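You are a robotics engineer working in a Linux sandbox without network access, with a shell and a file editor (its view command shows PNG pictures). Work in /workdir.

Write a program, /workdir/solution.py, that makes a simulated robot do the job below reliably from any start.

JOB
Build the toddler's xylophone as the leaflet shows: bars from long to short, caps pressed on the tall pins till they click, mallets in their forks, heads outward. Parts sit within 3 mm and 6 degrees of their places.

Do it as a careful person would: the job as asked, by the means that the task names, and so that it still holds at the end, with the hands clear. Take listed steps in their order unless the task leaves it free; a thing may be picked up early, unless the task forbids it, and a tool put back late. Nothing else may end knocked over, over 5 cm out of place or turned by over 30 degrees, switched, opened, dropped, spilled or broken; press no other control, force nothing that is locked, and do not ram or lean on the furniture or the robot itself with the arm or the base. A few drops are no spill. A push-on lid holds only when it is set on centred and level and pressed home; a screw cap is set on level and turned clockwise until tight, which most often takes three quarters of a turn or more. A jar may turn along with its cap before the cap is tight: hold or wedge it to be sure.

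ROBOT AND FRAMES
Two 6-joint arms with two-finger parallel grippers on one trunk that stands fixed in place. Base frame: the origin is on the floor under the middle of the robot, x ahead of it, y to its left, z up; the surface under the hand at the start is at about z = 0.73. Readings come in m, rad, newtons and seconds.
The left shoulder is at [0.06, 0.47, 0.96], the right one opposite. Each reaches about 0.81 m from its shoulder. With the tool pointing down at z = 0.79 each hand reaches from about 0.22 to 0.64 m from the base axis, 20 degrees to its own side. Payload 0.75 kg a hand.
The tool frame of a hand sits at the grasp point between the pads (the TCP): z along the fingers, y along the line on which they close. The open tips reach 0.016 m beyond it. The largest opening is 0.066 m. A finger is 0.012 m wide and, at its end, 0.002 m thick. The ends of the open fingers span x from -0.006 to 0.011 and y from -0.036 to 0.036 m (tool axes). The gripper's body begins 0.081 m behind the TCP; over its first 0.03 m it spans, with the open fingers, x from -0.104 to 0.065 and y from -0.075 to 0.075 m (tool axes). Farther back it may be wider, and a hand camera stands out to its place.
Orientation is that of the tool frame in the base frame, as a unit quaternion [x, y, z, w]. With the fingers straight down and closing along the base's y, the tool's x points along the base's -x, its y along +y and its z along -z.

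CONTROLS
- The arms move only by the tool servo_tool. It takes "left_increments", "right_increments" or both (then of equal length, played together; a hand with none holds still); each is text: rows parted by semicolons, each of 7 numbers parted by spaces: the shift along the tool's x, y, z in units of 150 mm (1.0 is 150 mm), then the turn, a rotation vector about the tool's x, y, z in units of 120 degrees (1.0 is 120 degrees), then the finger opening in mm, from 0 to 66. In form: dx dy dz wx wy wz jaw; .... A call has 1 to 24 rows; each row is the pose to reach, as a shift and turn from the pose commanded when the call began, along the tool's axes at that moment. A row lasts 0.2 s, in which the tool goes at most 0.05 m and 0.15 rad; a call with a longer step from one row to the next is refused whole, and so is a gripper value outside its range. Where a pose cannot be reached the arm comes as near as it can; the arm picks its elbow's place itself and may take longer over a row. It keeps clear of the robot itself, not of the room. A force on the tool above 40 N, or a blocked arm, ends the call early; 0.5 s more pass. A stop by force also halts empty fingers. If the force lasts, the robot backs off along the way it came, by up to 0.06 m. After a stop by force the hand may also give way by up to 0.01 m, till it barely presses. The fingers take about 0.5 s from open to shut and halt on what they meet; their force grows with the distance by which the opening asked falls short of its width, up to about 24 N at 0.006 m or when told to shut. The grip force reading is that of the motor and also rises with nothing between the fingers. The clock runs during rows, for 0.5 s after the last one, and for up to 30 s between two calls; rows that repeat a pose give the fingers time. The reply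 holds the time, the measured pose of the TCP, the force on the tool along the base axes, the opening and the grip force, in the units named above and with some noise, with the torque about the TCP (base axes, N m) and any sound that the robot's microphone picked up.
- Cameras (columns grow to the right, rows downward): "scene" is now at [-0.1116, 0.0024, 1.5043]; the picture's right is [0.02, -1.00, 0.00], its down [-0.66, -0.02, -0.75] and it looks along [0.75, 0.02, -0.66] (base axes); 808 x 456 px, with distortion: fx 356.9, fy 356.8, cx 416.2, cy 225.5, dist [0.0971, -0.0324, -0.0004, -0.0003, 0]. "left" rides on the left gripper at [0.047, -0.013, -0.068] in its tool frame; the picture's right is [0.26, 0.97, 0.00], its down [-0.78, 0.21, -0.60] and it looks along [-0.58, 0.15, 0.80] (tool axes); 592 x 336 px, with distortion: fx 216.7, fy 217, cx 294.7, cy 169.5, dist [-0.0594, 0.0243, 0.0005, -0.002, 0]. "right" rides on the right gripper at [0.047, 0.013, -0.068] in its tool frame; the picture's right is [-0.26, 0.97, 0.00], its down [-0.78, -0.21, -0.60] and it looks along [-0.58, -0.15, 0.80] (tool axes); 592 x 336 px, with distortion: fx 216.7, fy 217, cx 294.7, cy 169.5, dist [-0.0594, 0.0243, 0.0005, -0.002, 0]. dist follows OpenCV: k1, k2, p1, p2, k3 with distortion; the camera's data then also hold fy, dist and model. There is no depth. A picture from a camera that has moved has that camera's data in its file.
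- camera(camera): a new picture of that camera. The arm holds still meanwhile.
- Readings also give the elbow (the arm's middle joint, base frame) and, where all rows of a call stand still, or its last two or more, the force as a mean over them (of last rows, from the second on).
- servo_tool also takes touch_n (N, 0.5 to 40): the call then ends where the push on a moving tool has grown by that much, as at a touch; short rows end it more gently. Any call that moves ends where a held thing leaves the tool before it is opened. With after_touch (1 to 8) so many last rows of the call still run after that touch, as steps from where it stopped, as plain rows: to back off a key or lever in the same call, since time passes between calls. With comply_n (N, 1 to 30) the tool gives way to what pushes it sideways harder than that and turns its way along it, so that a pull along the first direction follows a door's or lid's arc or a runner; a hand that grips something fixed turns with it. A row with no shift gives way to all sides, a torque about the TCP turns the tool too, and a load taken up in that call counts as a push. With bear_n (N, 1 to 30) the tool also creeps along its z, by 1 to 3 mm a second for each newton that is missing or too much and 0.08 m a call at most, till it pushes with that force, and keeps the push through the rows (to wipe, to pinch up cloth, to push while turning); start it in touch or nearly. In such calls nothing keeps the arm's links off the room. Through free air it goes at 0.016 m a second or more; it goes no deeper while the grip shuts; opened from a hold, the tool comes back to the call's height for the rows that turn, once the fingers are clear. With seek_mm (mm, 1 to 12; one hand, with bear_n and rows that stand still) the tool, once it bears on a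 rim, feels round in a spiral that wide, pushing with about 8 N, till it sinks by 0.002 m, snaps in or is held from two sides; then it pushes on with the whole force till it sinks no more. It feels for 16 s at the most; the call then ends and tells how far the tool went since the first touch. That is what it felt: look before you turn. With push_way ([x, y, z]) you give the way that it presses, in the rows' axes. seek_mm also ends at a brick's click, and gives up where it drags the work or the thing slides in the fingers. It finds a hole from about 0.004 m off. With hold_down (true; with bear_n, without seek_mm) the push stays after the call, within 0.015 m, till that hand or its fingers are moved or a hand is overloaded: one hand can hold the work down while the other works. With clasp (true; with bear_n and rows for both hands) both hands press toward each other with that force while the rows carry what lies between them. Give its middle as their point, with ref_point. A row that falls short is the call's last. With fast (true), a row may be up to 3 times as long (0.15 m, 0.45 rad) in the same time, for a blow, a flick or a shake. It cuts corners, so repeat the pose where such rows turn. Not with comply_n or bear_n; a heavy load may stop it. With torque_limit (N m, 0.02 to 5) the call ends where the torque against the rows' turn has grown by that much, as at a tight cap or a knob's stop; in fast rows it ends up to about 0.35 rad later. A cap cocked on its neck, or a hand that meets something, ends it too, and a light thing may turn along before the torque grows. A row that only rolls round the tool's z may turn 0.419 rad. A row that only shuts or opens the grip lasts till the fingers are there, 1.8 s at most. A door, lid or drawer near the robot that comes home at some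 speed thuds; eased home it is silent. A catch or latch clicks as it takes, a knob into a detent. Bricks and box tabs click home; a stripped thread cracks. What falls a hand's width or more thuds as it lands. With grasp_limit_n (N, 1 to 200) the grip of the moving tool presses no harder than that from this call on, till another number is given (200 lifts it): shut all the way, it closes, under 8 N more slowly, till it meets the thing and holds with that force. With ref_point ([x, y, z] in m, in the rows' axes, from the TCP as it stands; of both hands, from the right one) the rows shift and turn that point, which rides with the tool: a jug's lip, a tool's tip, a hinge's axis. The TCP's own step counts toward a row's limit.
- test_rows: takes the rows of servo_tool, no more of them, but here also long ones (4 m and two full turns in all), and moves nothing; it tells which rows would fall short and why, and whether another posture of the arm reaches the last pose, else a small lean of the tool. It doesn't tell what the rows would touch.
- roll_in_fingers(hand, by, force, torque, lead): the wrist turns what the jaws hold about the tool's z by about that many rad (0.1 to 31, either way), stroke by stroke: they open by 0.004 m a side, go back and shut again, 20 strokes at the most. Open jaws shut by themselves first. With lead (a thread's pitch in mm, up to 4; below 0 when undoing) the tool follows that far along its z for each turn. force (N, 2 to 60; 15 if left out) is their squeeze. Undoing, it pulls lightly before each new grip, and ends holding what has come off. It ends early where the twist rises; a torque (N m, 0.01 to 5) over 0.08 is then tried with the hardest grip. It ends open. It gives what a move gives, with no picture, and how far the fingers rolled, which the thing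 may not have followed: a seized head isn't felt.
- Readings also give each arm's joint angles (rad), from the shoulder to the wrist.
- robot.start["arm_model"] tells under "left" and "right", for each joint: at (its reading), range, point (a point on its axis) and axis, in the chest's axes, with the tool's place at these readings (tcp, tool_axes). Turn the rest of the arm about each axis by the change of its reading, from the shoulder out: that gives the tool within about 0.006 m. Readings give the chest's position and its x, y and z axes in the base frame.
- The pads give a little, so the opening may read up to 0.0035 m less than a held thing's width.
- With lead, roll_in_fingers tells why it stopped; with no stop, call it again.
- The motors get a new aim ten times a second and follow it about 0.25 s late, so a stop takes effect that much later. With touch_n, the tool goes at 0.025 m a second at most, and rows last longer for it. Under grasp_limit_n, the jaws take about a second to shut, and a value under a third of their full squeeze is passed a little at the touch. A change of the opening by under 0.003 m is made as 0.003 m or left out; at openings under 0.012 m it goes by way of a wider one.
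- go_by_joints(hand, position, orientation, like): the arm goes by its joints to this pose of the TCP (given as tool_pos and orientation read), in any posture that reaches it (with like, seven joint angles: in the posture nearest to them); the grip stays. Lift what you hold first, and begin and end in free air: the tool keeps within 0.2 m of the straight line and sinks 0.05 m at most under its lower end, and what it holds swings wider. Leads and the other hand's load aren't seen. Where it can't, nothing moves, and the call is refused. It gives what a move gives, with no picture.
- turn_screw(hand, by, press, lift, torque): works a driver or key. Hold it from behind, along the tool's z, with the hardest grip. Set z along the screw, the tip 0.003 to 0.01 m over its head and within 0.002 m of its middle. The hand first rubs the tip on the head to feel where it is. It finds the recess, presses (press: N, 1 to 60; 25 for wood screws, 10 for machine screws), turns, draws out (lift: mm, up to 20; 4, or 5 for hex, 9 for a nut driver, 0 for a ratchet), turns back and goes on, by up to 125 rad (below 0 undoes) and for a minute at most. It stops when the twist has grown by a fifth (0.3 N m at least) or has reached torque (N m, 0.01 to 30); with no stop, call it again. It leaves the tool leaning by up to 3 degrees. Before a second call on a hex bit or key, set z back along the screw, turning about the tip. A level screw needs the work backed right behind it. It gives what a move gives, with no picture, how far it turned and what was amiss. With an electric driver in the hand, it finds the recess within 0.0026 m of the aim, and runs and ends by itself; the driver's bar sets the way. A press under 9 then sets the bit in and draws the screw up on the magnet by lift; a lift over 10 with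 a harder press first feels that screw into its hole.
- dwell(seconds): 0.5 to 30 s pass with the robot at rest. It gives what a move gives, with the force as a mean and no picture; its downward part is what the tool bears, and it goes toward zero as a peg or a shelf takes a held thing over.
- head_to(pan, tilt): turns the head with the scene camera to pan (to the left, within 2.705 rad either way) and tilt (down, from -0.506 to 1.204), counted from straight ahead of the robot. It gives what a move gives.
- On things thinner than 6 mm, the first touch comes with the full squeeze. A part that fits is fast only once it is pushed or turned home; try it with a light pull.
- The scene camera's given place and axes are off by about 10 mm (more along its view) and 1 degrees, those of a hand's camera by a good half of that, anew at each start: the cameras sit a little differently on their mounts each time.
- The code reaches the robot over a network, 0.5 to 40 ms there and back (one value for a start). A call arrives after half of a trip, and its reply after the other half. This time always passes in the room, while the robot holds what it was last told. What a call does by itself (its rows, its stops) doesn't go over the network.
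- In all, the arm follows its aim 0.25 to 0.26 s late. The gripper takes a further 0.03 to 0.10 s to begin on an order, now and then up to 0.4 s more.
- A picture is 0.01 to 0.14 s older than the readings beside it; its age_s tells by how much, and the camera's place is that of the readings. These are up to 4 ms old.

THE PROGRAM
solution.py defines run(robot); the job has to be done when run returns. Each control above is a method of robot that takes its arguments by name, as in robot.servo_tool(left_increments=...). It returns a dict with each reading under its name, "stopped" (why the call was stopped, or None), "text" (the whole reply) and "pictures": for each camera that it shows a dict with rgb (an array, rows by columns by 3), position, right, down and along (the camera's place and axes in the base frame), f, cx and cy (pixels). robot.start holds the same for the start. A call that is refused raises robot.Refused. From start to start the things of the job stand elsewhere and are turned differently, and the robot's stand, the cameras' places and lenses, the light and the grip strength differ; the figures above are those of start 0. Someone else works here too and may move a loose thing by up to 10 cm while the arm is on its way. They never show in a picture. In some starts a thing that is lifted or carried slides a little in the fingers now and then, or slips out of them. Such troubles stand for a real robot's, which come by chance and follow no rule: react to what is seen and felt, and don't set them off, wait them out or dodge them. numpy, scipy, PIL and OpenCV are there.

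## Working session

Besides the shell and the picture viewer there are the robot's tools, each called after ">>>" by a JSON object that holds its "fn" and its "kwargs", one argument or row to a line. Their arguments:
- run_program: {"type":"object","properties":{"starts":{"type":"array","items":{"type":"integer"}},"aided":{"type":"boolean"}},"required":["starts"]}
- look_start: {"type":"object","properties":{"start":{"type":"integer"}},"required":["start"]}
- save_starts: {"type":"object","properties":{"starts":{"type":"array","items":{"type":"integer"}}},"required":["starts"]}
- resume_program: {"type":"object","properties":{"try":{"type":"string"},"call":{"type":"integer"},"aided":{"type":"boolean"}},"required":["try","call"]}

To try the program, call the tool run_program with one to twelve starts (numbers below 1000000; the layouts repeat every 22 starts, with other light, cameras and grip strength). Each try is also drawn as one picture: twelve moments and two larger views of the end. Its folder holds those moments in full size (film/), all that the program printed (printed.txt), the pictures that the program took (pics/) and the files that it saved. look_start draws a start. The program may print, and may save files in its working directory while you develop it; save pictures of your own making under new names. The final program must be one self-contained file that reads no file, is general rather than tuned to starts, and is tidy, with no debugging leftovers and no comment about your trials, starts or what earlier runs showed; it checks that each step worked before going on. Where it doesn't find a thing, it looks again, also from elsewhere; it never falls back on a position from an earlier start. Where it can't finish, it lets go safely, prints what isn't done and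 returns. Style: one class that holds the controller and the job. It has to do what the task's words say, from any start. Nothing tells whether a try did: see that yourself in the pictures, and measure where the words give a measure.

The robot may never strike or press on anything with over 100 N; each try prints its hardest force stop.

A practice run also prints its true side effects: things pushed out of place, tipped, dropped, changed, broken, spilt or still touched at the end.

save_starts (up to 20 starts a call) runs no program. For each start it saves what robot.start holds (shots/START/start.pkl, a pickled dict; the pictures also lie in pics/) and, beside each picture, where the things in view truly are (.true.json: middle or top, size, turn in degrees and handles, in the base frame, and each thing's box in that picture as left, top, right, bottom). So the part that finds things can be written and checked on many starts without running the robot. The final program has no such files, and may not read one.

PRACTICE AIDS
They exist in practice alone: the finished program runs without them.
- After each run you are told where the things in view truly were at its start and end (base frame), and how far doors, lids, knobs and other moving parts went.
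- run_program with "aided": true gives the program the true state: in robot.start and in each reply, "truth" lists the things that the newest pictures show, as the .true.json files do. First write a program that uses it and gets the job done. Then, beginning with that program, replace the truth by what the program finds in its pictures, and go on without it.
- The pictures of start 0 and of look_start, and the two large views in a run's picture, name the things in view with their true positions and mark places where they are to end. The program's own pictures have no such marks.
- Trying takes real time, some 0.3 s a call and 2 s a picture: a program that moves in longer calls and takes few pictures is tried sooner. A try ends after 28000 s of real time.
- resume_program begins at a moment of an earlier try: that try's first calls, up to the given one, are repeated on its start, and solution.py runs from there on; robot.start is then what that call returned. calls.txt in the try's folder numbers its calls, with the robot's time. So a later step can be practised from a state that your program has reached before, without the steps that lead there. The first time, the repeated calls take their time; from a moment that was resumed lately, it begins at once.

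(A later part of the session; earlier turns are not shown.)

>>> {"fn": "run_program", "kwargs": {
  "starts": [152,153,154,155,156,157,158,159,160,161,162,163]
}}

```text
start 152: the program ran to its end; ended at 1063 s after 649 calls; force stops 0; side effects: none; picture: runs/041_start152/film.png
truly, at the start (base frame, m): xylophone frame middle [0.521, -0.035, 0.766], turned -90.0 degrees; red tone bar middle [0.424, -0.39, 0.744], turned 100.0 degrees; orange tone bar middle [0.595, 0.2, 0.744], turned -93.0 degrees; yellow tone bar middle [0.573, 0.421, 0.744], turned 36.0 degrees; green tone bar middle [0.595, -0.382, 0.744], turned -91.0 degrees; teal tone bar middle [0.595, -0.27, 0.744], turned -88.0 degrees; blue tone bar middle [0.676, 0.267, 0.744], turned -70.0 degrees; purple tone bar middle [0.658, -0.466, 0.744], turned 48.0 degrees; pink tone bar middle [0.704, 0.358, 0.744], turned 93.0 degrees; xylophone mallet middle [0.676, 0.062, 0.755], turned 90.0 degrees; xylophone mallet middle [0.675, -0.133, 0.755], turned -90.0 degrees; pin cap middle [0.396, 0.107, 0.746], turned 116.0 degrees; pin cap middle [0.43, -0.33, 0.746], turned -25.0 degrees; pin cap middle [0.452, 0.297, 0.746], turned 169.0 degrees; pin cap middle [0.691, -0.342, 0.746], turned 165.0 degrees; pin cap middle [0.396, 0.322, 0.746], turned -34.0 degrees
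truly, at the end (base frame, m): xylophone frame middle [0.519, -0.035, 0.766], turned -90.0 degrees; red tone bar middle [0.549, 0.118, 0.778], turned -90.0 degrees; orange tone bar middle [0.548, 0.075, 0.778], turned -90.0 degrees; yellow tone bar middle [0.548, 0.031, 0.778], turned 90.0 degrees; green tone bar middle [0.549, -0.014, 0.778], turned -90.0 degrees; teal tone bar middle [0.548, -0.058, 0.778], turned -91.0 degrees; blue tone bar middle [0.549, -0.102, 0.778], turned -90.0 degrees; purple tone bar middle [0.549, -0.144, 0.778], turned 90.0 degrees; pink tone bar middle [0.549, -0.189, 0.778], turned 90.0 degrees; xylophone mallet middle [0.44, 0.064, 0.769], turned 90.0 degrees; xylophone mallet middle [0.441, -0.132, 0.769], turned -90.0 degrees; pin cap middle [0.587, 0.031, 0.792], turned 85.0 degrees; pin cap middle [0.581, -0.145, 0.792], turned 6.0 degrees; pin cap middle [0.59, 0.075, 0.792], turned 80.0 degrees; pin cap middle [0.58, -0.189, 0.792], turned 164.0 degrees; pin cap middle [0.592, 0.119, 0.792], turned 24.0 degrees
undone 0

start 153: the program ran to its end; ended at 1047 s after 627 calls; force stops 0; side effects: none; picture: runs/041_start153/film.png
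truly, at the start (base frame, m): xylophone frame middle [0.521, -0.035, 0.766], turned -90.0 degrees; red tone bar middle [0.693, -0.457, 0.744], turned -62.0 degrees; orange tone bar middle [0.726, 0.306, 0.743], turned -172.0 degrees; yellow tone bar middle [0.561, 0.199, 0.744], turned 96.0 degrees; green tone bar middle [0.595, -0.382, 0.744], turned -91.0 degrees; teal tone bar middle [0.595, -0.27, 0.744], turned -88.0 degrees; blue tone bar middle [0.619, 0.372, 0.744], turned -79.0 degrees; purple tone bar middle [0.495, -0.49, 0.744], turned 148.0 degrees; pink tone bar middle [0.595, 0.256, 0.744], turned -91.0 degrees; xylophone mallet middle [0.676, 0.063, 0.755], turned 90.0 degrees; xylophone mallet middle [0.676, -0.133, 0.755], turned -90.0 degrees; pin cap middle [0.37, 0.103, 0.737], turned 143.0 degrees; pin cap middle [0.397, -0.359, 0.746], turned -90.0 degrees; pin cap middle [0.369, 0.047, 0.737], turned -148.0 degrees; pin cap middle [0.44, -0.278, 0.746], turned 139.0 degrees; pin cap middle [0.396, 0.236, 0.746], turned -90.0 degrees
truly, at the end (base frame, m): xylophone frame middle [0.52, -0.035, 0.766], turned -90.0 degrees; red tone bar middle [0.549, 0.119, 0.778], turned -90.0 degrees; orange tone bar middle [0.548, 0.076, 0.778], turned -90.0 degrees; yellow tone bar middle [0.548, 0.031, 0.778], turned 90.0 degrees; green tone bar middle [0.55, -0.014, 0.778], turned -90.0 degrees; teal tone bar middle [0.55, -0.058, 0.778], turned -90.0 degrees; blue tone bar middle [0.549, -0.102, 0.778], turned 90.0 degrees; purple tone bar middle [0.549, -0.146, 0.778], turned 90.0 degrees; pink tone bar middle [0.55, -0.189, 0.778], turned -90.0 degrees; xylophone mallet middle [0.441, 0.061, 0.769], turned 90.0 degrees; xylophone mallet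 middle [0.441, -0.133, 0.769], turned -90.0 degrees; pin cap middle [0.588, 0.031, 0.792], turned 118.0 degrees; pin cap middle [0.581, -0.145, 0.792], turned 162.0 degrees; pin cap middle [0.587, -0.013, 0.792], turned -12.0 degrees; pin cap middle [0.585, -0.057, 0.792], turned 65.0 degrees; pin cap middle [0.591, 0.075, 0.792], turned -127.0 degrees
undone 0

start 154: the program ran to its end; ended at 1190 s after 643 calls; force stops 0; side effects: none; picture: runs/041_start154/film.png
truly, at the start (base frame, m): xylophone frame middle [0.521, -0.035, 0.766], turned -90.0 degrees; red tone bar middle [0.595, -0.326, 0.744], turned -88.0 degrees; orange tone bar middle [0.595, 0.2, 0.744], turned -93.0 degrees; yellow tone bar middle [0.575, 0.417, 0.744], turned 69.0 degrees; green tone bar middle [0.595, -0.382, 0.744], turned -91.0 degrees; teal tone bar middle [0.595, -0.27, 0.744], turned -88.0 degrees; blue tone bar middle [0.485, 0.322, 0.744], turned -69.0 degrees; purple tone bar middle [0.611, -0.467, 0.744], turned 119.0 degrees; pink tone bar middle [0.697, 0.343, 0.744], turned -98.0 degrees; xylophone mallet middle [0.676, 0.062, 0.755], turned 90.0 degrees; xylophone mallet middle [0.675, -0.133, 0.755], turned -90.0 degrees; pin cap middle [0.683, 0.271, 0.746], turned 70.0 degrees; pin cap middle [0.391, -0.404, 0.746], turned -65.0 degrees; pin cap middle [0.395, 0.183, 0.746], turned 4.0 degrees; pin cap middle [0.37, -0.296, 0.737], turned -21.0 degrees; pin cap middle [0.396, 0.224, 0.746], turned -126.0 degrees
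truly, at the end (base frame, m): xylophone frame middle [0.521, -0.035, 0.766], turned -90.0 degrees; red tone bar middle [0.549, 0.12, 0.778], turned -90.0 degrees; orange tone bar middle [0.524, 0.121, 0.796], turned 96.0 degrees; yellow tone bar middle [0.55, 0.03, 0.778], turned -90.0 degrees; green tone bar middle [0.551, -0.014, 0.778], turned -90.0 degrees; teal tone bar middle [0.55, -0.058, 0.778], turned -90.0 degrees; blue tone bar middle [0.551, -0.102, 0.778], turned 90.0 degrees; purple tone bar middle [0.551, -0.146, 0.778], turned 90.0 degrees; pink tone bar middle [0.551, -0.19, 0.778], turned 90.0 degrees; xylophone mallet middle [0.676, 0.062, 0.755], turned 90.0 degrees; xylophone mallet middle [0.675, -0.133, 0.755], turned -90.0 degrees; pin cap middle [0.683, 0.271, 0.746], turned 70.0 degrees; pin cap middle [0.391, -0.404, 0.746], turned -65.0 degrees; pin cap middle [0.395, 0.183, 0.746], turned 4.0 degrees; pin cap middle [0.37, -0.296, 0.737], turned -21.0 degrees; pin cap middle [0.396, 0.224, 0.746], turned -126.0 degrees
undone 11

start 155: the program ran to its end; ended at 1100 s after 669 calls; force stops 0; side effects: none; picture: runs/041_start155/film.png
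truly, at the start (base frame, m): xylophone frame middle [0.521, -0.035, 0.766], turned -90.0 degrees; red tone bar middle [0.731, -0.337, 0.743], turned -30.0 degrees; orange tone bar middle [0.595, 0.2, 0.744], turned -93.0 degrees; yellow tone bar middle [0.552, 0.362, 0.744], turned 176.0 degrees; green tone bar middle [0.461, -0.377, 0.744], turned -77.0 degrees; teal tone bar middle [0.595, -0.27, 0.744], turned -88.0 degrees; blue tone bar middle [0.421, 0.349, 0.744], turned 99.0 degrees; purple tone bar middle [0.621, -0.513, 0.742], turned -167.0 degrees; pink tone bar middle [0.668, 0.266, 0.744], turned -95.0 degrees; xylophone mallet middle [0.676, 0.063, 0.755], turned 90.0 degrees; xylophone mallet middle [0.676, -0.133, 0.755], turned -90.0 degrees; pin cap middle [0.415, -0.248, 0.746], turned -154.0 degrees; pin cap middle [0.4, 0.239, 0.746], turned 152.0 degrees; pin cap middle [0.505, -0.302, 0.746], turned 16.0 degrees; pin cap middle [0.474, 0.176, 0.746], turned 128.0 degrees; pin cap middle [0.366, -0.38, 0.737], turned -77.0 degrees
truly, at the end (base frame, m): xylophone frame middle [0.521, -0.035, 0.766], turned -90.0 degrees; red tone bar middle [0.549, 0.118, 0.778], turned -90.0 degrees; orange tone bar middle [0.549, 0.074, 0.778], turned -90.0 degrees; yellow tone bar middle [0.549, 0.03, 0.778], turned 89.0 degrees; green tone bar middle [0.549, -0.014, 0.778], turned 90.0 degrees; teal tone bar middle [0.551, -0.058, 0.778], turned -90.0 degrees; blue tone bar middle [0.55, -0.102, 0.778], turned -90.0 degrees; purple tone bar middle [0.549, -0.146, 0.778], turned -90.0 degrees; pink tone bar middle [0.551, -0.19, 0.778], turned -91.0 degrees; xylophone mallet middle [0.442, 0.064, 0.769], turned 90.0 degrees; xylophone mallet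 middle [0.441, -0.134, 0.769], turned -90.0 degrees; pin cap middle [0.594, 0.119, 0.792], turned 15.0 degrees; pin cap middle [0.586, -0.057, 0.792], turned 173.0 degrees; pin cap middle [0.589, 0.031, 0.792], turned 79.0 degrees; pin cap middle [0.582, -0.145, 0.792], turned -134.0 degrees; pin cap middle [0.588, -0.013, 0.792], turned -154.0 degrees
undone 0

start 156: the program ran to its end; ended at 1015 s after 606 calls; force stops 0; side effects: none; picture: runs/041_start156/film.png
truly, at the start (base frame, m): xylophone frame middle [0.536, 0.014, 0.766], turned -89.0 degrees; red tone bar middle [0.595, -0.276, 0.744], turned -88.0 degrees; orange tone bar middle [0.595, 0.25, 0.744], turned -93.0 degrees; yellow tone bar middle [0.643, 0.408, 0.744], turned -86.0 degrees; green tone bar middle [0.595, -0.332, 0.744], turned -91.0 degrees; teal tone bar middle [0.595, -0.22, 0.744], turned -88.0 degrees; blue tone bar middle [0.641, 0.356, 0.744], turned -81.0 degrees; purple tone bar middle [0.578, -0.426, 0.744], turned -18.0 degrees; pink tone bar middle [0.459, 0.424, 0.744], turned -127.0 degrees; xylophone mallet middle [0.676, 0.112, 0.755], turned 90.0 degrees; xylophone mallet middle [0.676, -0.083, 0.755], turned -90.0 degrees; pin cap middle [0.733, 0.298, 0.737], turned 6.0 degrees; pin cap middle [0.463, -0.368, 0.746], turned -60.0 degrees; pin cap middle [0.506, 0.357, 0.746], turned -169.0 degrees; pin cap middle [0.476, -0.228, 0.746], turned 35.0 degrees; pin cap middle [0.395, 0.048, 0.746], turned 115.0 degrees
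truly, at the end (base frame, m): xylophone frame middle [0.535, 0.015, 0.766], turned -89.0 degrees; red tone bar middle [0.561, 0.168, 0.778], turned -89.0 degrees; orange tone bar middle [0.562, 0.124, 0.778], turned -89.0 degrees; yellow tone bar middle [0.562, 0.081, 0.778], turned -89.0 degrees; green tone bar middle [0.562, 0.037, 0.778], turned -90.0 degrees; teal tone bar middle [0.564, -0.008, 0.778], turned -89.0 degrees; blue tone bar middle [0.564, -0.052, 0.778], turned 91.0 degrees; purple tone bar middle [0.564, -0.096, 0.778], turned -89.0 degrees; pink tone bar middle [0.566, -0.139, 0.778], turned 91.0 degrees; xylophone mallet middle [0.454, 0.111, 0.769], turned 91.0 degrees; xylophone mallet middle [0.457, -0.085, 0.769], turned -89.0 degrees; pin cap middle [0.602, 0.082, 0.792], turned -7.0 degrees; pin cap middle [0.597, -0.094, 0.792], turned 77.0 degrees; pin cap middle [0.603, 0.126, 0.792], turned -89.0 degrees; pin cap middle [0.6, -0.006, 0.792], turned 77.0 degrees; pin cap middle [0.601, 0.038, 0.792], turned 100.0 degrees
undone 0

start 157: the program ran to its end; ended at 1047 s after 637 calls; force stops 0; side effects: none; picture: runs/041_start157/film.png
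truly, at the start (base frame, m): xylophone frame middle [0.521, 0.015, 0.766], turned -90.0 degrees; red tone bar middle [0.595, -0.276, 0.744], turned -88.0 degrees; orange tone bar middle [0.595, 0.25, 0.744], turned -93.0 degrees; yellow tone bar middle [0.635, 0.466, 0.744], turned 101.0 degrees; green tone bar middle [0.557, -0.409, 0.744], turned 177.0 degrees; teal tone bar middle [0.595, -0.22, 0.744], turned -88.0 degrees; blue tone bar middle [0.685, 0.38, 0.744], turned 97.0 degrees; purple tone bar middle [0.702, -0.336, 0.744], turned 180.0 degrees; pink tone bar middle [0.595, 0.306, 0.744], turned -91.0 degrees; xylophone mallet middle [0.676, 0.112, 0.755], turned 90.0 degrees; xylophone mallet middle [0.676, -0.083, 0.755], turned -90.0 degrees; pin cap middle [0.389, 0.166, 0.746], turned 56.0 degrees; pin cap middle [0.366, -0.184, 0.737], turned -130.0 degrees; pin cap middle [0.734, 0.332, 0.737], turned 46.0 degrees; pin cap middle [0.604, -0.444, 0.746], turned -109.0 degrees; pin cap middle [0.41, 0.396, 0.746], turned 159.0 degrees
truly, at the end (base frame, m): xylophone frame middle [0.521, 0.015, 0.766], turned -90.0 degrees; red tone bar middle [0.55, 0.168, 0.778], turned -90.0 degrees; orange tone bar middle [0.55, 0.124, 0.778], turned -90.0 degrees; yellow tone bar middle [0.549, 0.08, 0.778], turned 90.0 degrees; green tone bar middle [0.55, 0.036, 0.778], turned 90.0 degrees; teal tone bar middle [0.55, -0.008, 0.778], turned -90.0 degrees; blue tone bar middle [0.549, -0.052, 0.778], turned 90.0 degrees; purple tone bar middle [0.549, -0.096, 0.778], turned 90.0 degrees; pink tone bar middle [0.551, -0.14, 0.778], turned -90.0 degrees; xylophone mallet middle [0.442, 0.112, 0.769], turned 90.0 degrees; xylophone mallet middle [0.442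, -0.084, 0.769], turned -90.0 degrees; pin cap middle [0.588, 0.037, 0.792], turned -32.0 degrees; pin cap middle [0.586, -0.007, 0.792], turned 97.0 degrees; pin cap middle [0.589, 0.081, 0.792], turned 31.0 degrees; pin cap middle [0.581, -0.139, 0.792], turned -20.0 degrees; pin cap middle [0.594, 0.169, 0.792], turned 103.0 degrees
undone 0

start 158: the program ran to its end; ended at 1140 s after 668 calls; force stops 0; side effects: none; picture: runs/041_start158/film.png
truly, at the start (base frame, m): xylophone frame middle [0.521, -0.035, 0.766], turned -90.0 degrees; red tone bar middle [0.595, -0.326, 0.744], turned -88.0 degrees; orange tone bar middle [0.595, 0.2, 0.744], turned -93.0 degrees; yellow tone bar middle [0.714, 0.272, 0.744], turned -169.0 degrees; green tone bar middle [0.584, -0.425, 0.744], turned -48.0 degrees; teal tone bar middle [0.548, -0.515, 0.735], turned 87.0 degrees; blue tone bar middle [0.577, 0.42, 0.744], turned -91.0 degrees; purple tone bar middle [0.451, -0.453, 0.744], turned -107.0 degrees; pink tone bar middle [0.427, 0.246, 0.744], turned 117.0 degrees; xylophone mallet middle [0.676, 0.062, 0.755], turned 90.0 degrees; xylophone mallet middle [0.675, -0.133, 0.755], turned -90.0 degrees; pin cap middle [0.456, 0.32, 0.746], turned -161.0 degrees; pin cap middle [0.651, -0.277, 0.746], turned -178.0 degrees; pin cap middle [0.366, 0.124, 0.737], turned -39.0 degrees; pin cap middle [0.687, -0.454, 0.746], turned -161.0 degrees; pin cap middle [0.493, 0.355, 0.746], turned 71.0 degrees
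truly, at the end (base frame, m): xylophone frame middle [0.521, -0.035, 0.766], turned -90.0 degrees; red tone bar middle [0.549, 0.118, 0.778], turned -90.0 degrees; orange tone bar middle [0.549, 0.074, 0.778], turned -90.0 degrees; yellow tone bar middle [0.548, 0.031, 0.778], turned -90.0 degrees; green tone bar middle [0.55, -0.014, 0.778], turned -90.0 degrees; teal tone bar middle [0.55, -0.058, 0.778], turned -90.0 degrees; blue tone bar middle [0.55, -0.102, 0.778], turned 90.0 degrees; purple tone bar middle [0.55, -0.146, 0.778], turned 90.0 degrees; pink tone bar middle [0.549, -0.19, 0.778], turned 90.0 degrees; xylophone mallet middle [0.441, 0.063, 0.769], turned 90.0 degrees; xylophone mallet middle [0.441, -0.134, 0.769], turned -90.0 degrees; pin cap middle [0.589, 0.031, 0.792], turned 94.0 degrees; pin cap middle [0.585, -0.057, 0.792], turned -162.0 degrees; pin cap middle [0.588, -0.013, 0.792], turned -50.0 degrees; pin cap middle [0.581, -0.189, 0.792], turned 166.0 degrees; pin cap middle [0.594, 0.119, 0.792], turned 144.0 degrees
undone 0

start 159: the program ran to its end; ended at 1066 s after 636 calls; force stops 0; side effects: none; picture: runs/041_start159/film.png
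truly, at the start (base frame, m): xylophone frame middle [0.521, -0.035, 0.766], turned -90.0 degrees; red tone bar middle [0.531, -0.504, 0.742], turned 100.0 degrees; orange tone bar middle [0.595, 0.2, 0.744], turned -93.0 degrees; yellow tone bar middle [0.535, 0.378, 0.744], turned -97.0 degrees; green tone bar middle [0.694, -0.352, 0.744], turned 120.0 degrees; teal tone bar middle [0.595, -0.27, 0.744], turned -88.0 degrees; blue tone bar middle [0.698, 0.353, 0.744], turned -169.0 degrees; purple tone bar middle [0.555, -0.442, 0.744], turned 96.0 degrees; pink tone bar middle [0.595, 0.256, 0.744], turned -91.0 degrees; xylophone mallet middle [0.676, 0.062, 0.755], turned 90.0 degrees; xylophone mallet middle [0.675, -0.133, 0.755], turned -90.0 degrees; pin cap middle [0.404, 0.341, 0.746], turned 84.0 degrees; pin cap middle [0.399, -0.422, 0.746], turned 65.0 degrees; pin cap middle [0.388, 0.088, 0.746], turned -60.0 degrees; pin cap middle [0.5, -0.249, 0.746], turned -1.0 degrees; pin cap middle [0.438, 0.325, 0.746], turned 4.0 degrees
truly, at the end (base frame, m): xylophone frame middle [0.521, -0.035, 0.766], turned -90.0 degrees; red tone bar middle [0.549, 0.118, 0.778], turned 90.0 degrees; orange tone bar middle [0.549, 0.074, 0.778], turned -90.0 degrees; yellow tone bar middle [0.549, 0.03, 0.778], turned 90.0 degrees; green tone bar middle [0.55, -0.014, 0.778], turned 90.0 degrees; teal tone bar middle [0.55, -0.058, 0.778], turned -91.0 degrees; blue tone bar middle [0.551, -0.101, 0.778], turned -90.0 degrees; purple tone bar middle [0.55, -0.144, 0.778], turned -90.0 degrees; pink tone bar middle [0.55, -0.19, 0.778], turned -90.0 degrees; xylophone mallet middle [0.441, 0.063, 0.769], turned 90.0 degrees; xylophone mallet middle [0.441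, -0.133, 0.769], turned -90.0 degrees; pin cap middle [0.594, 0.119, 0.792], turned -177.0 degrees; pin cap middle [0.581, -0.189, 0.792], turned 123.0 degrees; pin cap middle [0.589, 0.031, 0.792], turned -4.0 degrees; pin cap middle [0.586, -0.057, 0.792], turned -31.0 degrees; pin cap middle [0.591, 0.075, 0.792], turned -162.0 degrees
undone 0

start 160: the program ran to its end; ended at 1035 s after 627 calls; force stops 0; side effects: none; picture: runs/041_start160/film.png
truly, at the start (base frame, m): xylophone frame middle [0.521, -0.035, 0.766], turned -90.0 degrees; red tone bar middle [0.595, -0.326, 0.744], turned -88.0 degrees; orange tone bar middle [0.595, 0.2, 0.744], turned -93.0 degrees; yellow tone bar middle [0.676, 0.369, 0.744], turned 76.0 degrees; green tone bar middle [0.477, -0.461, 0.744], turned 20.0 degrees; teal tone bar middle [0.595, -0.27, 0.744], turned -88.0 degrees; blue tone bar middle [0.385, 0.304, 0.744], turned 72.0 degrees; purple tone bar middle [0.599, -0.419, 0.744], turned -95.0 degrees; pink tone bar middle [0.366, 0.228, 0.743], turned -106.0 degrees; xylophone mallet middle [0.676, 0.062, 0.755], turned 90.0 degrees; xylophone mallet middle [0.675, -0.133, 0.755], turned -90.0 degrees; pin cap middle [0.471, 0.342, 0.746], turned 56.0 degrees; pin cap middle [0.441, -0.244, 0.746], turned 164.0 degrees; pin cap middle [0.526, 0.331, 0.746], turned 84.0 degrees; pin cap middle [0.625, -0.525, 0.737], turned -107.0 degrees; pin cap middle [0.462, 0.388, 0.746], turned 111.0 degrees
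truly, at the end (base frame, m): xylophone frame middle [0.52, -0.035, 0.766], turned -90.0 degrees; red tone bar middle [0.549, 0.118, 0.778], turned 90.0 degrees; orange tone bar middle [0.549, 0.074, 0.778], turned -90.0 degrees; yellow tone bar middle [0.548, 0.031, 0.778], turned 90.0 degrees; green tone bar middle [0.549, -0.014, 0.778], turned -90.0 degrees; teal tone bar middle [0.549, -0.058, 0.778], turned -90.0 degrees; blue tone bar middle [0.55, -0.101, 0.778], turned -90.0 degrees; purple tone bar middle [0.55, -0.145, 0.778], turned -90.0 degrees; pink tone bar middle [0.55, -0.189, 0.778], turned 90.0 degrees; xylophone mallet middle [0.441, 0.063, 0.769], turned 90.0 degrees; xylophone mallet middle [0.44, -0.132, 0.769], turned -90.0 degrees; pin cap middle [0.588, 0.031, 0.792], turned -49.0 degrees; pin cap middle [0.585, -0.057, 0.792], turned 76.0 degrees; pin cap middle [0.587, -0.013, 0.792], turned -8.0 degrees; pin cap middle [0.58, -0.189, 0.792], turned 149.0 degrees; pin cap middle [0.591, 0.075, 0.792], turned 5.0 degrees
undone 0

start 161: the program ran to its end; ended at 1272 s after 725 calls; force stops 0; side effects: none; picture: runs/041_start161/film.png
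truly, at the start (base frame, m): xylophone frame middle [0.521, -0.035, 0.766], turned -90.0 degrees; red tone bar middle [0.381, -0.406, 0.744], turned -146.0 degrees; orange tone bar middle [0.572, 0.292, 0.744], turned -75.0 degrees; yellow tone bar middle [0.652, 0.41, 0.744], turned 73.0 degrees; green tone bar middle [0.631, -0.328, 0.744], turned 14.0 degrees; teal tone bar middle [0.729, -0.335, 0.743], turned -21.0 degrees; blue tone bar middle [0.735, 0.288, 0.743], turned 56.0 degrees; purple tone bar middle [0.64, -0.502, 0.744], turned 9.0 degrees; pink tone bar middle [0.423, 0.332, 0.744], turned 132.0 degrees; xylophone mallet middle [0.676, 0.062, 0.755], turned 90.0 degrees; xylophone mallet middle [0.675, -0.133, 0.755], turned -90.0 degrees; pin cap middle [0.369, 0.078, 0.737], turned 18.0 degrees; pin cap middle [0.513, -0.329, 0.746], turned 60.0 degrees; pin cap middle [0.506, 0.416, 0.746], turned -116.0 degrees; pin cap middle [0.431, -0.311, 0.746], turned 0.0 degrees; pin cap middle [0.537, 0.203, 0.746], turned -81.0 degrees
truly, at the end (base frame, m): xylophone frame middle [0.521, -0.035, 0.766], turned -90.0 degrees; red tone bar middle [0.55, 0.118, 0.778], turned 90.0 degrees; orange tone bar middle [0.55, 0.075, 0.778], turned -90.0 degrees; yellow tone bar middle [0.55, 0.03, 0.778], turned 90.0 degrees; green tone bar middle [0.55, -0.014, 0.778], turned 90.0 degrees; teal tone bar middle [0.55, -0.058, 0.778], turned -90.0 degrees; blue tone bar middle [0.551, -0.102, 0.778], turned 90.0 degrees; purple tone bar middle [0.551, -0.146, 0.778], turned 90.0 degrees; pink tone bar middle [0.551, -0.19, 0.778], turned 90.0 degrees; xylophone mallet middle [0.442, 0.063, 0.769], turned 90.0 degrees; xylophone mallet middle [0.442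, -0.133, 0.769], turned -90.0 degrees; pin cap middle [0.588, -0.013, 0.792], turned 148.0 degrees; pin cap middle [0.582, -0.145, 0.792], turned 31.0 degrees; pin cap middle [0.594, 0.119, 0.792], turned -163.0 degrees; pin cap middle [0.584, -0.101, 0.792], turned 90.0 degrees; pin cap middle [0.59, 0.031, 0.792], turned -13.0 degrees
undone 0

start 162: the program ran to its end; ended at 1010 s after 606 calls; force stops 0; side effects: none; picture: runs/041_start162/film.png
truly, at the start (base frame, m): xylophone frame middle [0.521, -0.035, 0.766], turned -90.0 degrees; red tone bar middle [0.652, -0.388, 0.744], turned -99.0 degrees; orange tone bar middle [0.595, 0.2, 0.744], turned -93.0 degrees; yellow tone bar middle [0.422, 0.343, 0.744], turned -7.0 degrees; green tone bar middle [0.372, -0.304, 0.742], turned 11.0 degrees; teal tone bar middle [0.57, -0.255, 0.744], turned -82.0 degrees; blue tone bar middle [0.562, 0.412, 0.744], turned -33.0 degrees; purple tone bar middle [0.589, -0.506, 0.743], turned -133.0 degrees; pink tone bar middle [0.595, 0.256, 0.744], turned -91.0 degrees; xylophone mallet middle [0.676, 0.063, 0.755], turned 90.0 degrees; xylophone mallet middle [0.676, -0.133, 0.755], turned -90.0 degrees; pin cap middle [0.681, 0.388, 0.746], turned 81.0 degrees; pin cap middle [0.494, -0.398, 0.746], turned -94.0 degrees; pin cap middle [0.696, 0.209, 0.746], turned 37.0 degrees; pin cap middle [0.462, -0.355, 0.746], turned 145.0 degrees; pin cap middle [0.674, 0.35, 0.746], turned -61.0 degrees
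truly, at the end (base frame, m): xylophone frame middle [0.521, -0.035, 0.766], turned -90.0 degrees; red tone bar middle [0.549, 0.12, 0.778], turned -90.0 degrees; orange tone bar middle [0.549, 0.075, 0.778], turned -90.0 degrees; yellow tone bar middle [0.548, 0.031, 0.778], turned -90.0 degrees; green tone bar middle [0.549, -0.013, 0.778], turned -90.0 degrees; teal tone bar middle [0.55, -0.057, 0.778], turned -90.0 degrees; blue tone bar middle [0.55, -0.101, 0.778], turned 90.0 degrees; purple tone bar middle [0.55, -0.144, 0.778], turned -90.0 degrees; pink tone bar middle [0.549, -0.189, 0.778], turned -90.0 degrees; xylophone mallet middle [0.441, 0.063, 0.769], turned 90.0 degrees; xylophone mallet middle [0.442, -0.133, 0.769], turned -90.0 degrees; pin cap middle [0.593, 0.119, 0.792], turned 67.0 degrees; pin cap middle [0.582, -0.145, 0.792], turned 15.0 degrees; pin cap middle [0.588, -0.013, 0.792], turned 41.0 degrees; pin cap middle [0.583, -0.101, 0.792], turned -170.0 degrees; pin cap middle [0.591, 0.075, 0.792], turned -134.0 degrees
undone 0

start 163: the program ran to its end; ended at 1116 s after 645 calls; force stops 0; side effects: none; picture: runs/041_start163/film.png
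truly, at the start (base frame, m): xylophone frame middle [0.521, 0.015, 0.766], turned -90.0 degrees; red tone bar middle [0.445, -0.366, 0.744], turned 136.0 degrees; orange tone bar middle [0.595, 0.25, 0.744], turned -93.0 degrees; yellow tone bar middle [0.672, 0.446, 0.744], turned 68.0 degrees; green tone bar middle [0.595, -0.332, 0.744], turned -91.0 degrees; teal tone bar middle [0.595, -0.22, 0.744], turned -88.0 degrees; blue tone bar middle [0.427, 0.357, 0.744], turned -3.0 degrees; purple tone bar middle [0.602, -0.412, 0.744], turned -107.0 degrees; pink tone bar middle [0.542, 0.348, 0.744], turned 38.0 degrees; xylophone mallet middle [0.676, 0.112, 0.755], turned 90.0 degrees; xylophone mallet middle [0.676, -0.083, 0.755], turned -90.0 degrees; pin cap middle [0.386, 0.271, 0.746], turned -8.0 degrees; pin cap middle [0.706, -0.23, 0.746], turned 170.0 degrees; pin cap middle [0.68, 0.341, 0.746], turned 0.0 degrees; pin cap middle [0.697, -0.265, 0.746], turned -98.0 degrees; pin cap middle [0.575, 0.462, 0.746], turned 30.0 degrees
truly, at the end (base frame, m): xylophone frame middle [0.521, 0.015, 0.766], turned -90.0 degrees; red tone bar middle [0.55, 0.168, 0.778], turned -91.0 degrees; orange tone bar middle [0.55, 0.125, 0.778], turned -90.0 degrees; yellow tone bar middle [0.55, 0.08, 0.778], turned 90.0 degrees; green tone bar middle [0.549, 0.036, 0.778], turned -90.0 degrees; teal tone bar middle [0.549, -0.008, 0.778], turned -90.0 degrees; blue tone bar middle [0.549, -0.052, 0.778], turned -91.0 degrees; purple tone bar middle [0.549, -0.096, 0.778], turned -90.0 degrees; pink tone bar middle [0.549, -0.14, 0.778], turned 90.0 degrees; xylophone mallet middle [0.442, 0.113, 0.769], turned 90.0 degrees; xylophone mallet middle [0.441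, -0.083, 0.769], turned -90.0 degrees; pin cap middle [0.588, 0.037, 0.792], turned -141.0 degrees; pin cap middle [0.584, -0.051, 0.792], turned -133.0 degrees; pin cap middle [0.589, 0.081, 0.792], turned 46.0 degrees; pin cap middle [0.582, -0.095, 0.792], turned -112.0 degrees; pin cap middle [0.594, 0.169, 0.792], turned -76.0 degrees
undone 0
```

```bash
cd /workdir; for d in runs/041*; do echo $d $(grep -c ' DONE' $d/o.txt) $(grep -c 'heard.*snap' $d/o.txt); [ $d != runs/041_start154 ] && grep -h 'SETBACK\|SHOVE\|EXC' $d/o.txt | cut -c1-110; done; awk '$1>=40 && $1<=230' runs/041_start154/o.txt | grep -v '  frame' | cut -c1-175 | head -90
```

```text
runs/041_start152 18 8
runs/041_start153 18 8
83 155 SHOVE orange bar left [717.  315.2   4.1  17.6  15.7  96.8] [727.6 356.7  22. ] az -30 tilt 35 xz 0.57 
205 359 SETBACK the blue bar isn't as it was
runs/041_start154 7 0
runs/041_start155 18 8
413 680 SETBACK the cap isn't as it was
416 685 SETBACK the cap isn't as it was
611 1000 SETBACK a move was cut short: stopped in row 5 (left hand): the held thing left the tool; the command
runs/041_start156 18 8
runs/041_start157 18 8
274 456 SETBACK the pink bar isn't as it was
536 886 SETBACK no hand can take the cap there
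runs/041_start158 18 8
runs/041_start159 18 8
200 348 SETBACK the blue bar isn't as it was
498 840 SETBACK a move was cut short: stopped in row 8 (left hand): the held thing left the tool; the commande
runs/041_start160 18 8
231 391 SETBACK the purple bar isn't as it was
234 397 SETBACK the purple bar isn't as it was
515 846 SETBACK the cap isn't as it was
518 852 SETBACK the cap isn't as it was
runs/041_start161 18 8
172 297 SHOVE teal bar right [ 729.1 -332.3    1.3   -0.2    0.4   70. ] [ 710.3 -372.6   20.1] az 45 tilt 35 
263 470 SETBACK the purple bar isn't as it was
runs/041_start162 18 8
runs/041_start163 18 8
41 79   check red bar [ 595.4 -327.5    8.9   -0.3   -0.1    2. ] d [ 3.8 -1.1  3.2] 0.86 123
45 85   check red bar [ 595.2 -327.6    7.    -0.1   -0.1    2. ] d [-0.2 -0.2 -1.9] 0.84 121
47 88   gripped w 23.0 short -0.8 [-2.1  0.   0.6]
48 90 route red bar right rest [ 280.   -60.    -3.5    0.    -0.  -105. ] cost 1.07 [281.3 -55.    8. ] az -105 tilt 20 xz 0.34 lee 0.25
50 94   held d [-4.7  0.1  3.3] [0.3 0.1 0.2] 0.88 103
54 101 route red bar left final cost 0.01 [282.2 -55.8   7.7] az -105 tilt 30 xz 0.50 lee 0.34
57 109   check red bar [ 278.3  -61.6   -3.8   -0.1   -0.1 -104.7] d [-2.5 -0.8 -0.3] 0.94 144
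61 115   check red bar [ 278.8  -61.5   -3.2   -0.8   -0.5 -104.6] d [0.4 0.1 0.6] 0.96 135
64 118   gripped w 23.0 short 0.5 [1.3 0.  0.1]
65 120 route red bar left final cost 0.00 [544.3 117.6  51.1] az 0 tilt 30 xz 0.50 lee 0.36
68 128   held d [ 0.2 -0.4  0.1] [0.7 0.5 0.3] 0.84 84
73 137   held d [ 0.   0.  -0.1] [-1.  -0.  -0.7] 0.76 81
73 137   lined [ 0.3  0.  26.   0.3 -0.3 26. ] 1.2
75 140   held d [-0.2  0.  -0.2] [ 0.3  0.5 -0.1] 0.88 95
75 140   lined [-0.8  0.3 10.5 -0.8 -0.1  9.7] 0.0
79 144   verify red bar [0.2 0.8 0.9 0.2 1.  0.5] 0.77 98
79 144 DONE the red bar
79 144 route orange bar left final cost 0.00 [586.8 200.5  17.6] az -3 tilt 30 xz 0.50 lee 0.26
81 146   check orange bar [592.9 199.    5.4   0.3  -0.7 176.9] d [ 0.9 -1.2 -1. ] 0.94 154
84 150   check orange bar [593.  199.1   5.7  -0.7  -2.4 177. ] d [0.1 0.1 0.3] 0.92 130
86 152   gripped w 23.0 short 0.7 [ 0.9 -0.  -0. ]
87 154 route orange bar left final cost 0.00 [543.6  74.   51.1] az -0 tilt 30 xz 0.50 lee 0.25
87 157 SETBACK a move was cut short: stopped in row 8 (left hand): the held thing left the tool; the commanded pose is now the measured one
96 170 found orange bar [540.   97.4  53.9 -66.3 -24.4  16.5] 0.99 126
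96 170 route orange bar right rest [280.   -0.    4.2 -45.2 -26.1  56. ] cost 3.66 [517.7  80.2  64.9] az 51 tilt 44 xz 0.61 lee 0.11
100 177   check orange bar None
100 177 found orange bar [560.3 104.5  66.7 -69.8 -20.9  21.3] 1.00 62
100 177 SETBACK the orange bar isn't as it was
101 181 route orange bar right rest [ 280.    60.     4.2   29.9  -51.8 -111. ] cost 5.82 [534.9  84.3  83.4] az 46 tilt 47 xz -0.67 lee 0.09
103 185   check orange bar None
103 185 SETBACK the orange bar isn't as it was
129 239 found orange bar [539.2  98.5  55.2 -68.  -24.2  16.3] 1.00 58
129 239 route orange bar right rest [280.   -0.    4.2 -45.2 -26.1  56. ] cost 4.53 [516.7  81.8  66.6] az 49 tilt 43 xz 0.61 lee 0.10
132 249   check orange bar None
132 249 found orange bar [558.6 102.3  69.2 -69.9 -21.8  20. ] 1.00 72
132 249 SETBACK the orange bar isn't as it was
133 253 route orange bar right rest [ 280.    60.     4.2   29.9  -51.8 -111. ] cost 6.36 [532.7  82.2  85.2] az 45 tilt 48 xz -0.68 lee 0.12
135 258   check orange bar None
135 258 SETBACK the orange bar isn't as it was
139 267 found orange bar [539.9  98.2  54.1 -66.5 -23.1  16.9] 0.99 163
139 267 route orange bar right rest [280.   -0.    4.2 -45.2 -26.1  56. ] cost 5.30 [517.8  81.2  65.7] az 51 tilt 43 xz 0.60 lee 0.10
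142 275   check orange bar None
142 275 found orange bar [558.  103.2  66.7 -68.8 -21.2  20.8] 1.00 60
142 275 SETBACK the orange bar isn't as it was
143 278 route orange bar right rest [310.  120.    4.2 -45.2 -26.1  56. ] cost 6.92 [535.5  86.2  78.4] az 47 tilt 48 xz 0.67 lee 0.08
145 279   check orange bar None
145 279 SETBACK the orange bar isn't as it was
170 342 found orange bar [539.4  98.1  54.4 -66.9 -24.3  16.9] 1.00 163
170 342 route orange bar right rest [ 280.     0.     4.2   29.9  -51.8 -111. ] cost 6.06 [514.5  78.1  68.9] az 51 tilt 44 xz -0.61 lee 0.13
174 353   check orange bar [545.5 102.5  52.  -65.8 -22.1  18.3] d [ 6.1  4.5 -2.4] 0.72 97
178 359   check orange bar [547.  103.6  52.3 -65.8 -22.3  18. ] d [1.5 1.  0.3] 0.76 99
179 359   check orange bar [547.9 104.   51.9 -65.4 -22.4  17.8] d [ 2.3  1.5 -0.1] 0.79 102
181 362   check orange bar [547.8 103.9  51.8 -65.4 -22.4  17.9] d [-0.1 -0.1 -0.1] 0.75 95
182 362   check orange bar [554.7 107.7  51.1 -64.8 -21.7  18.5] d [ 6.9  3.7 -0.7] 0.72 92
184 364   check orange bar [554.1 107.2  50.8 -64.7 -21.6  18.6] d [-0.7 -0.5 -0.4] 0.73 85
185 364   check orange bar None
185 364 SETBACK the orange bar isn't as it was
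199 395 found orange bar [539.9  98.6  52.9 -66.3 -23.8  16.5] 1.00 99
199 395 route orange bar right rest [280.   -0.    4.2 -45.2 -26.1  56. ] cost 6.86 [517.7  81.6  64.2] az 51 tilt 44 xz 0.61 lee 0.10
202 401   check orange bar None
202 401 found orange bar [563.3 106.3  68.1 -70.3 -20.7  21.7] 0.99 75
202 401 SETBACK the orange bar isn't as it was
206 410   check orange bar [543.2 102.3  61.3 -71.6 -24.6  15.8] d [-20.1  -4.   -6.8] 0.75 108
206 410 SETBACK the orange bar isn't as it was
207 412 route orange bar right rest [ 280.     0.     4.2   29.9  -51.8 -111. ] cost 7.15 [517.4  84.   76.4] az 45 tilt 42 xz -0.62 lee 0.08
210 418   check orange bar [553.6 105.5  63.8 -69.8 -23.5  16.9] d [10.4  3.2  2.5] 0.62 87
213 422   check orange bar [552.8 106.   62.9 -70.3 -23.6  16.9] d [-0.8  0.5 -0.8] 0.65 89
214 422   check orange bar [559.7 109.5  61.1 -68.7 -22.9  17.5] d [ 6.1  4.  -2.7] 0.60 90
216 424   check orange bar [560.9 110.2  61.3 -68.7 -23.3  17.1] d [1.2 0.7 0.2] 0.61 84
217 424   check orange bar [561.8 110.7  60.4 -67.7 -23.8  16.7] d [ 2.1  1.2 -0.7] 0.62 86
220 429   check orange bar [561.7 110.3  60.  -68.  -23.9  16.6] d [-0.1 -0.4 -0.4] 0.60 84
221 429   check orange bar None
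221 429 SETBACK the orange bar isn't as it was
```

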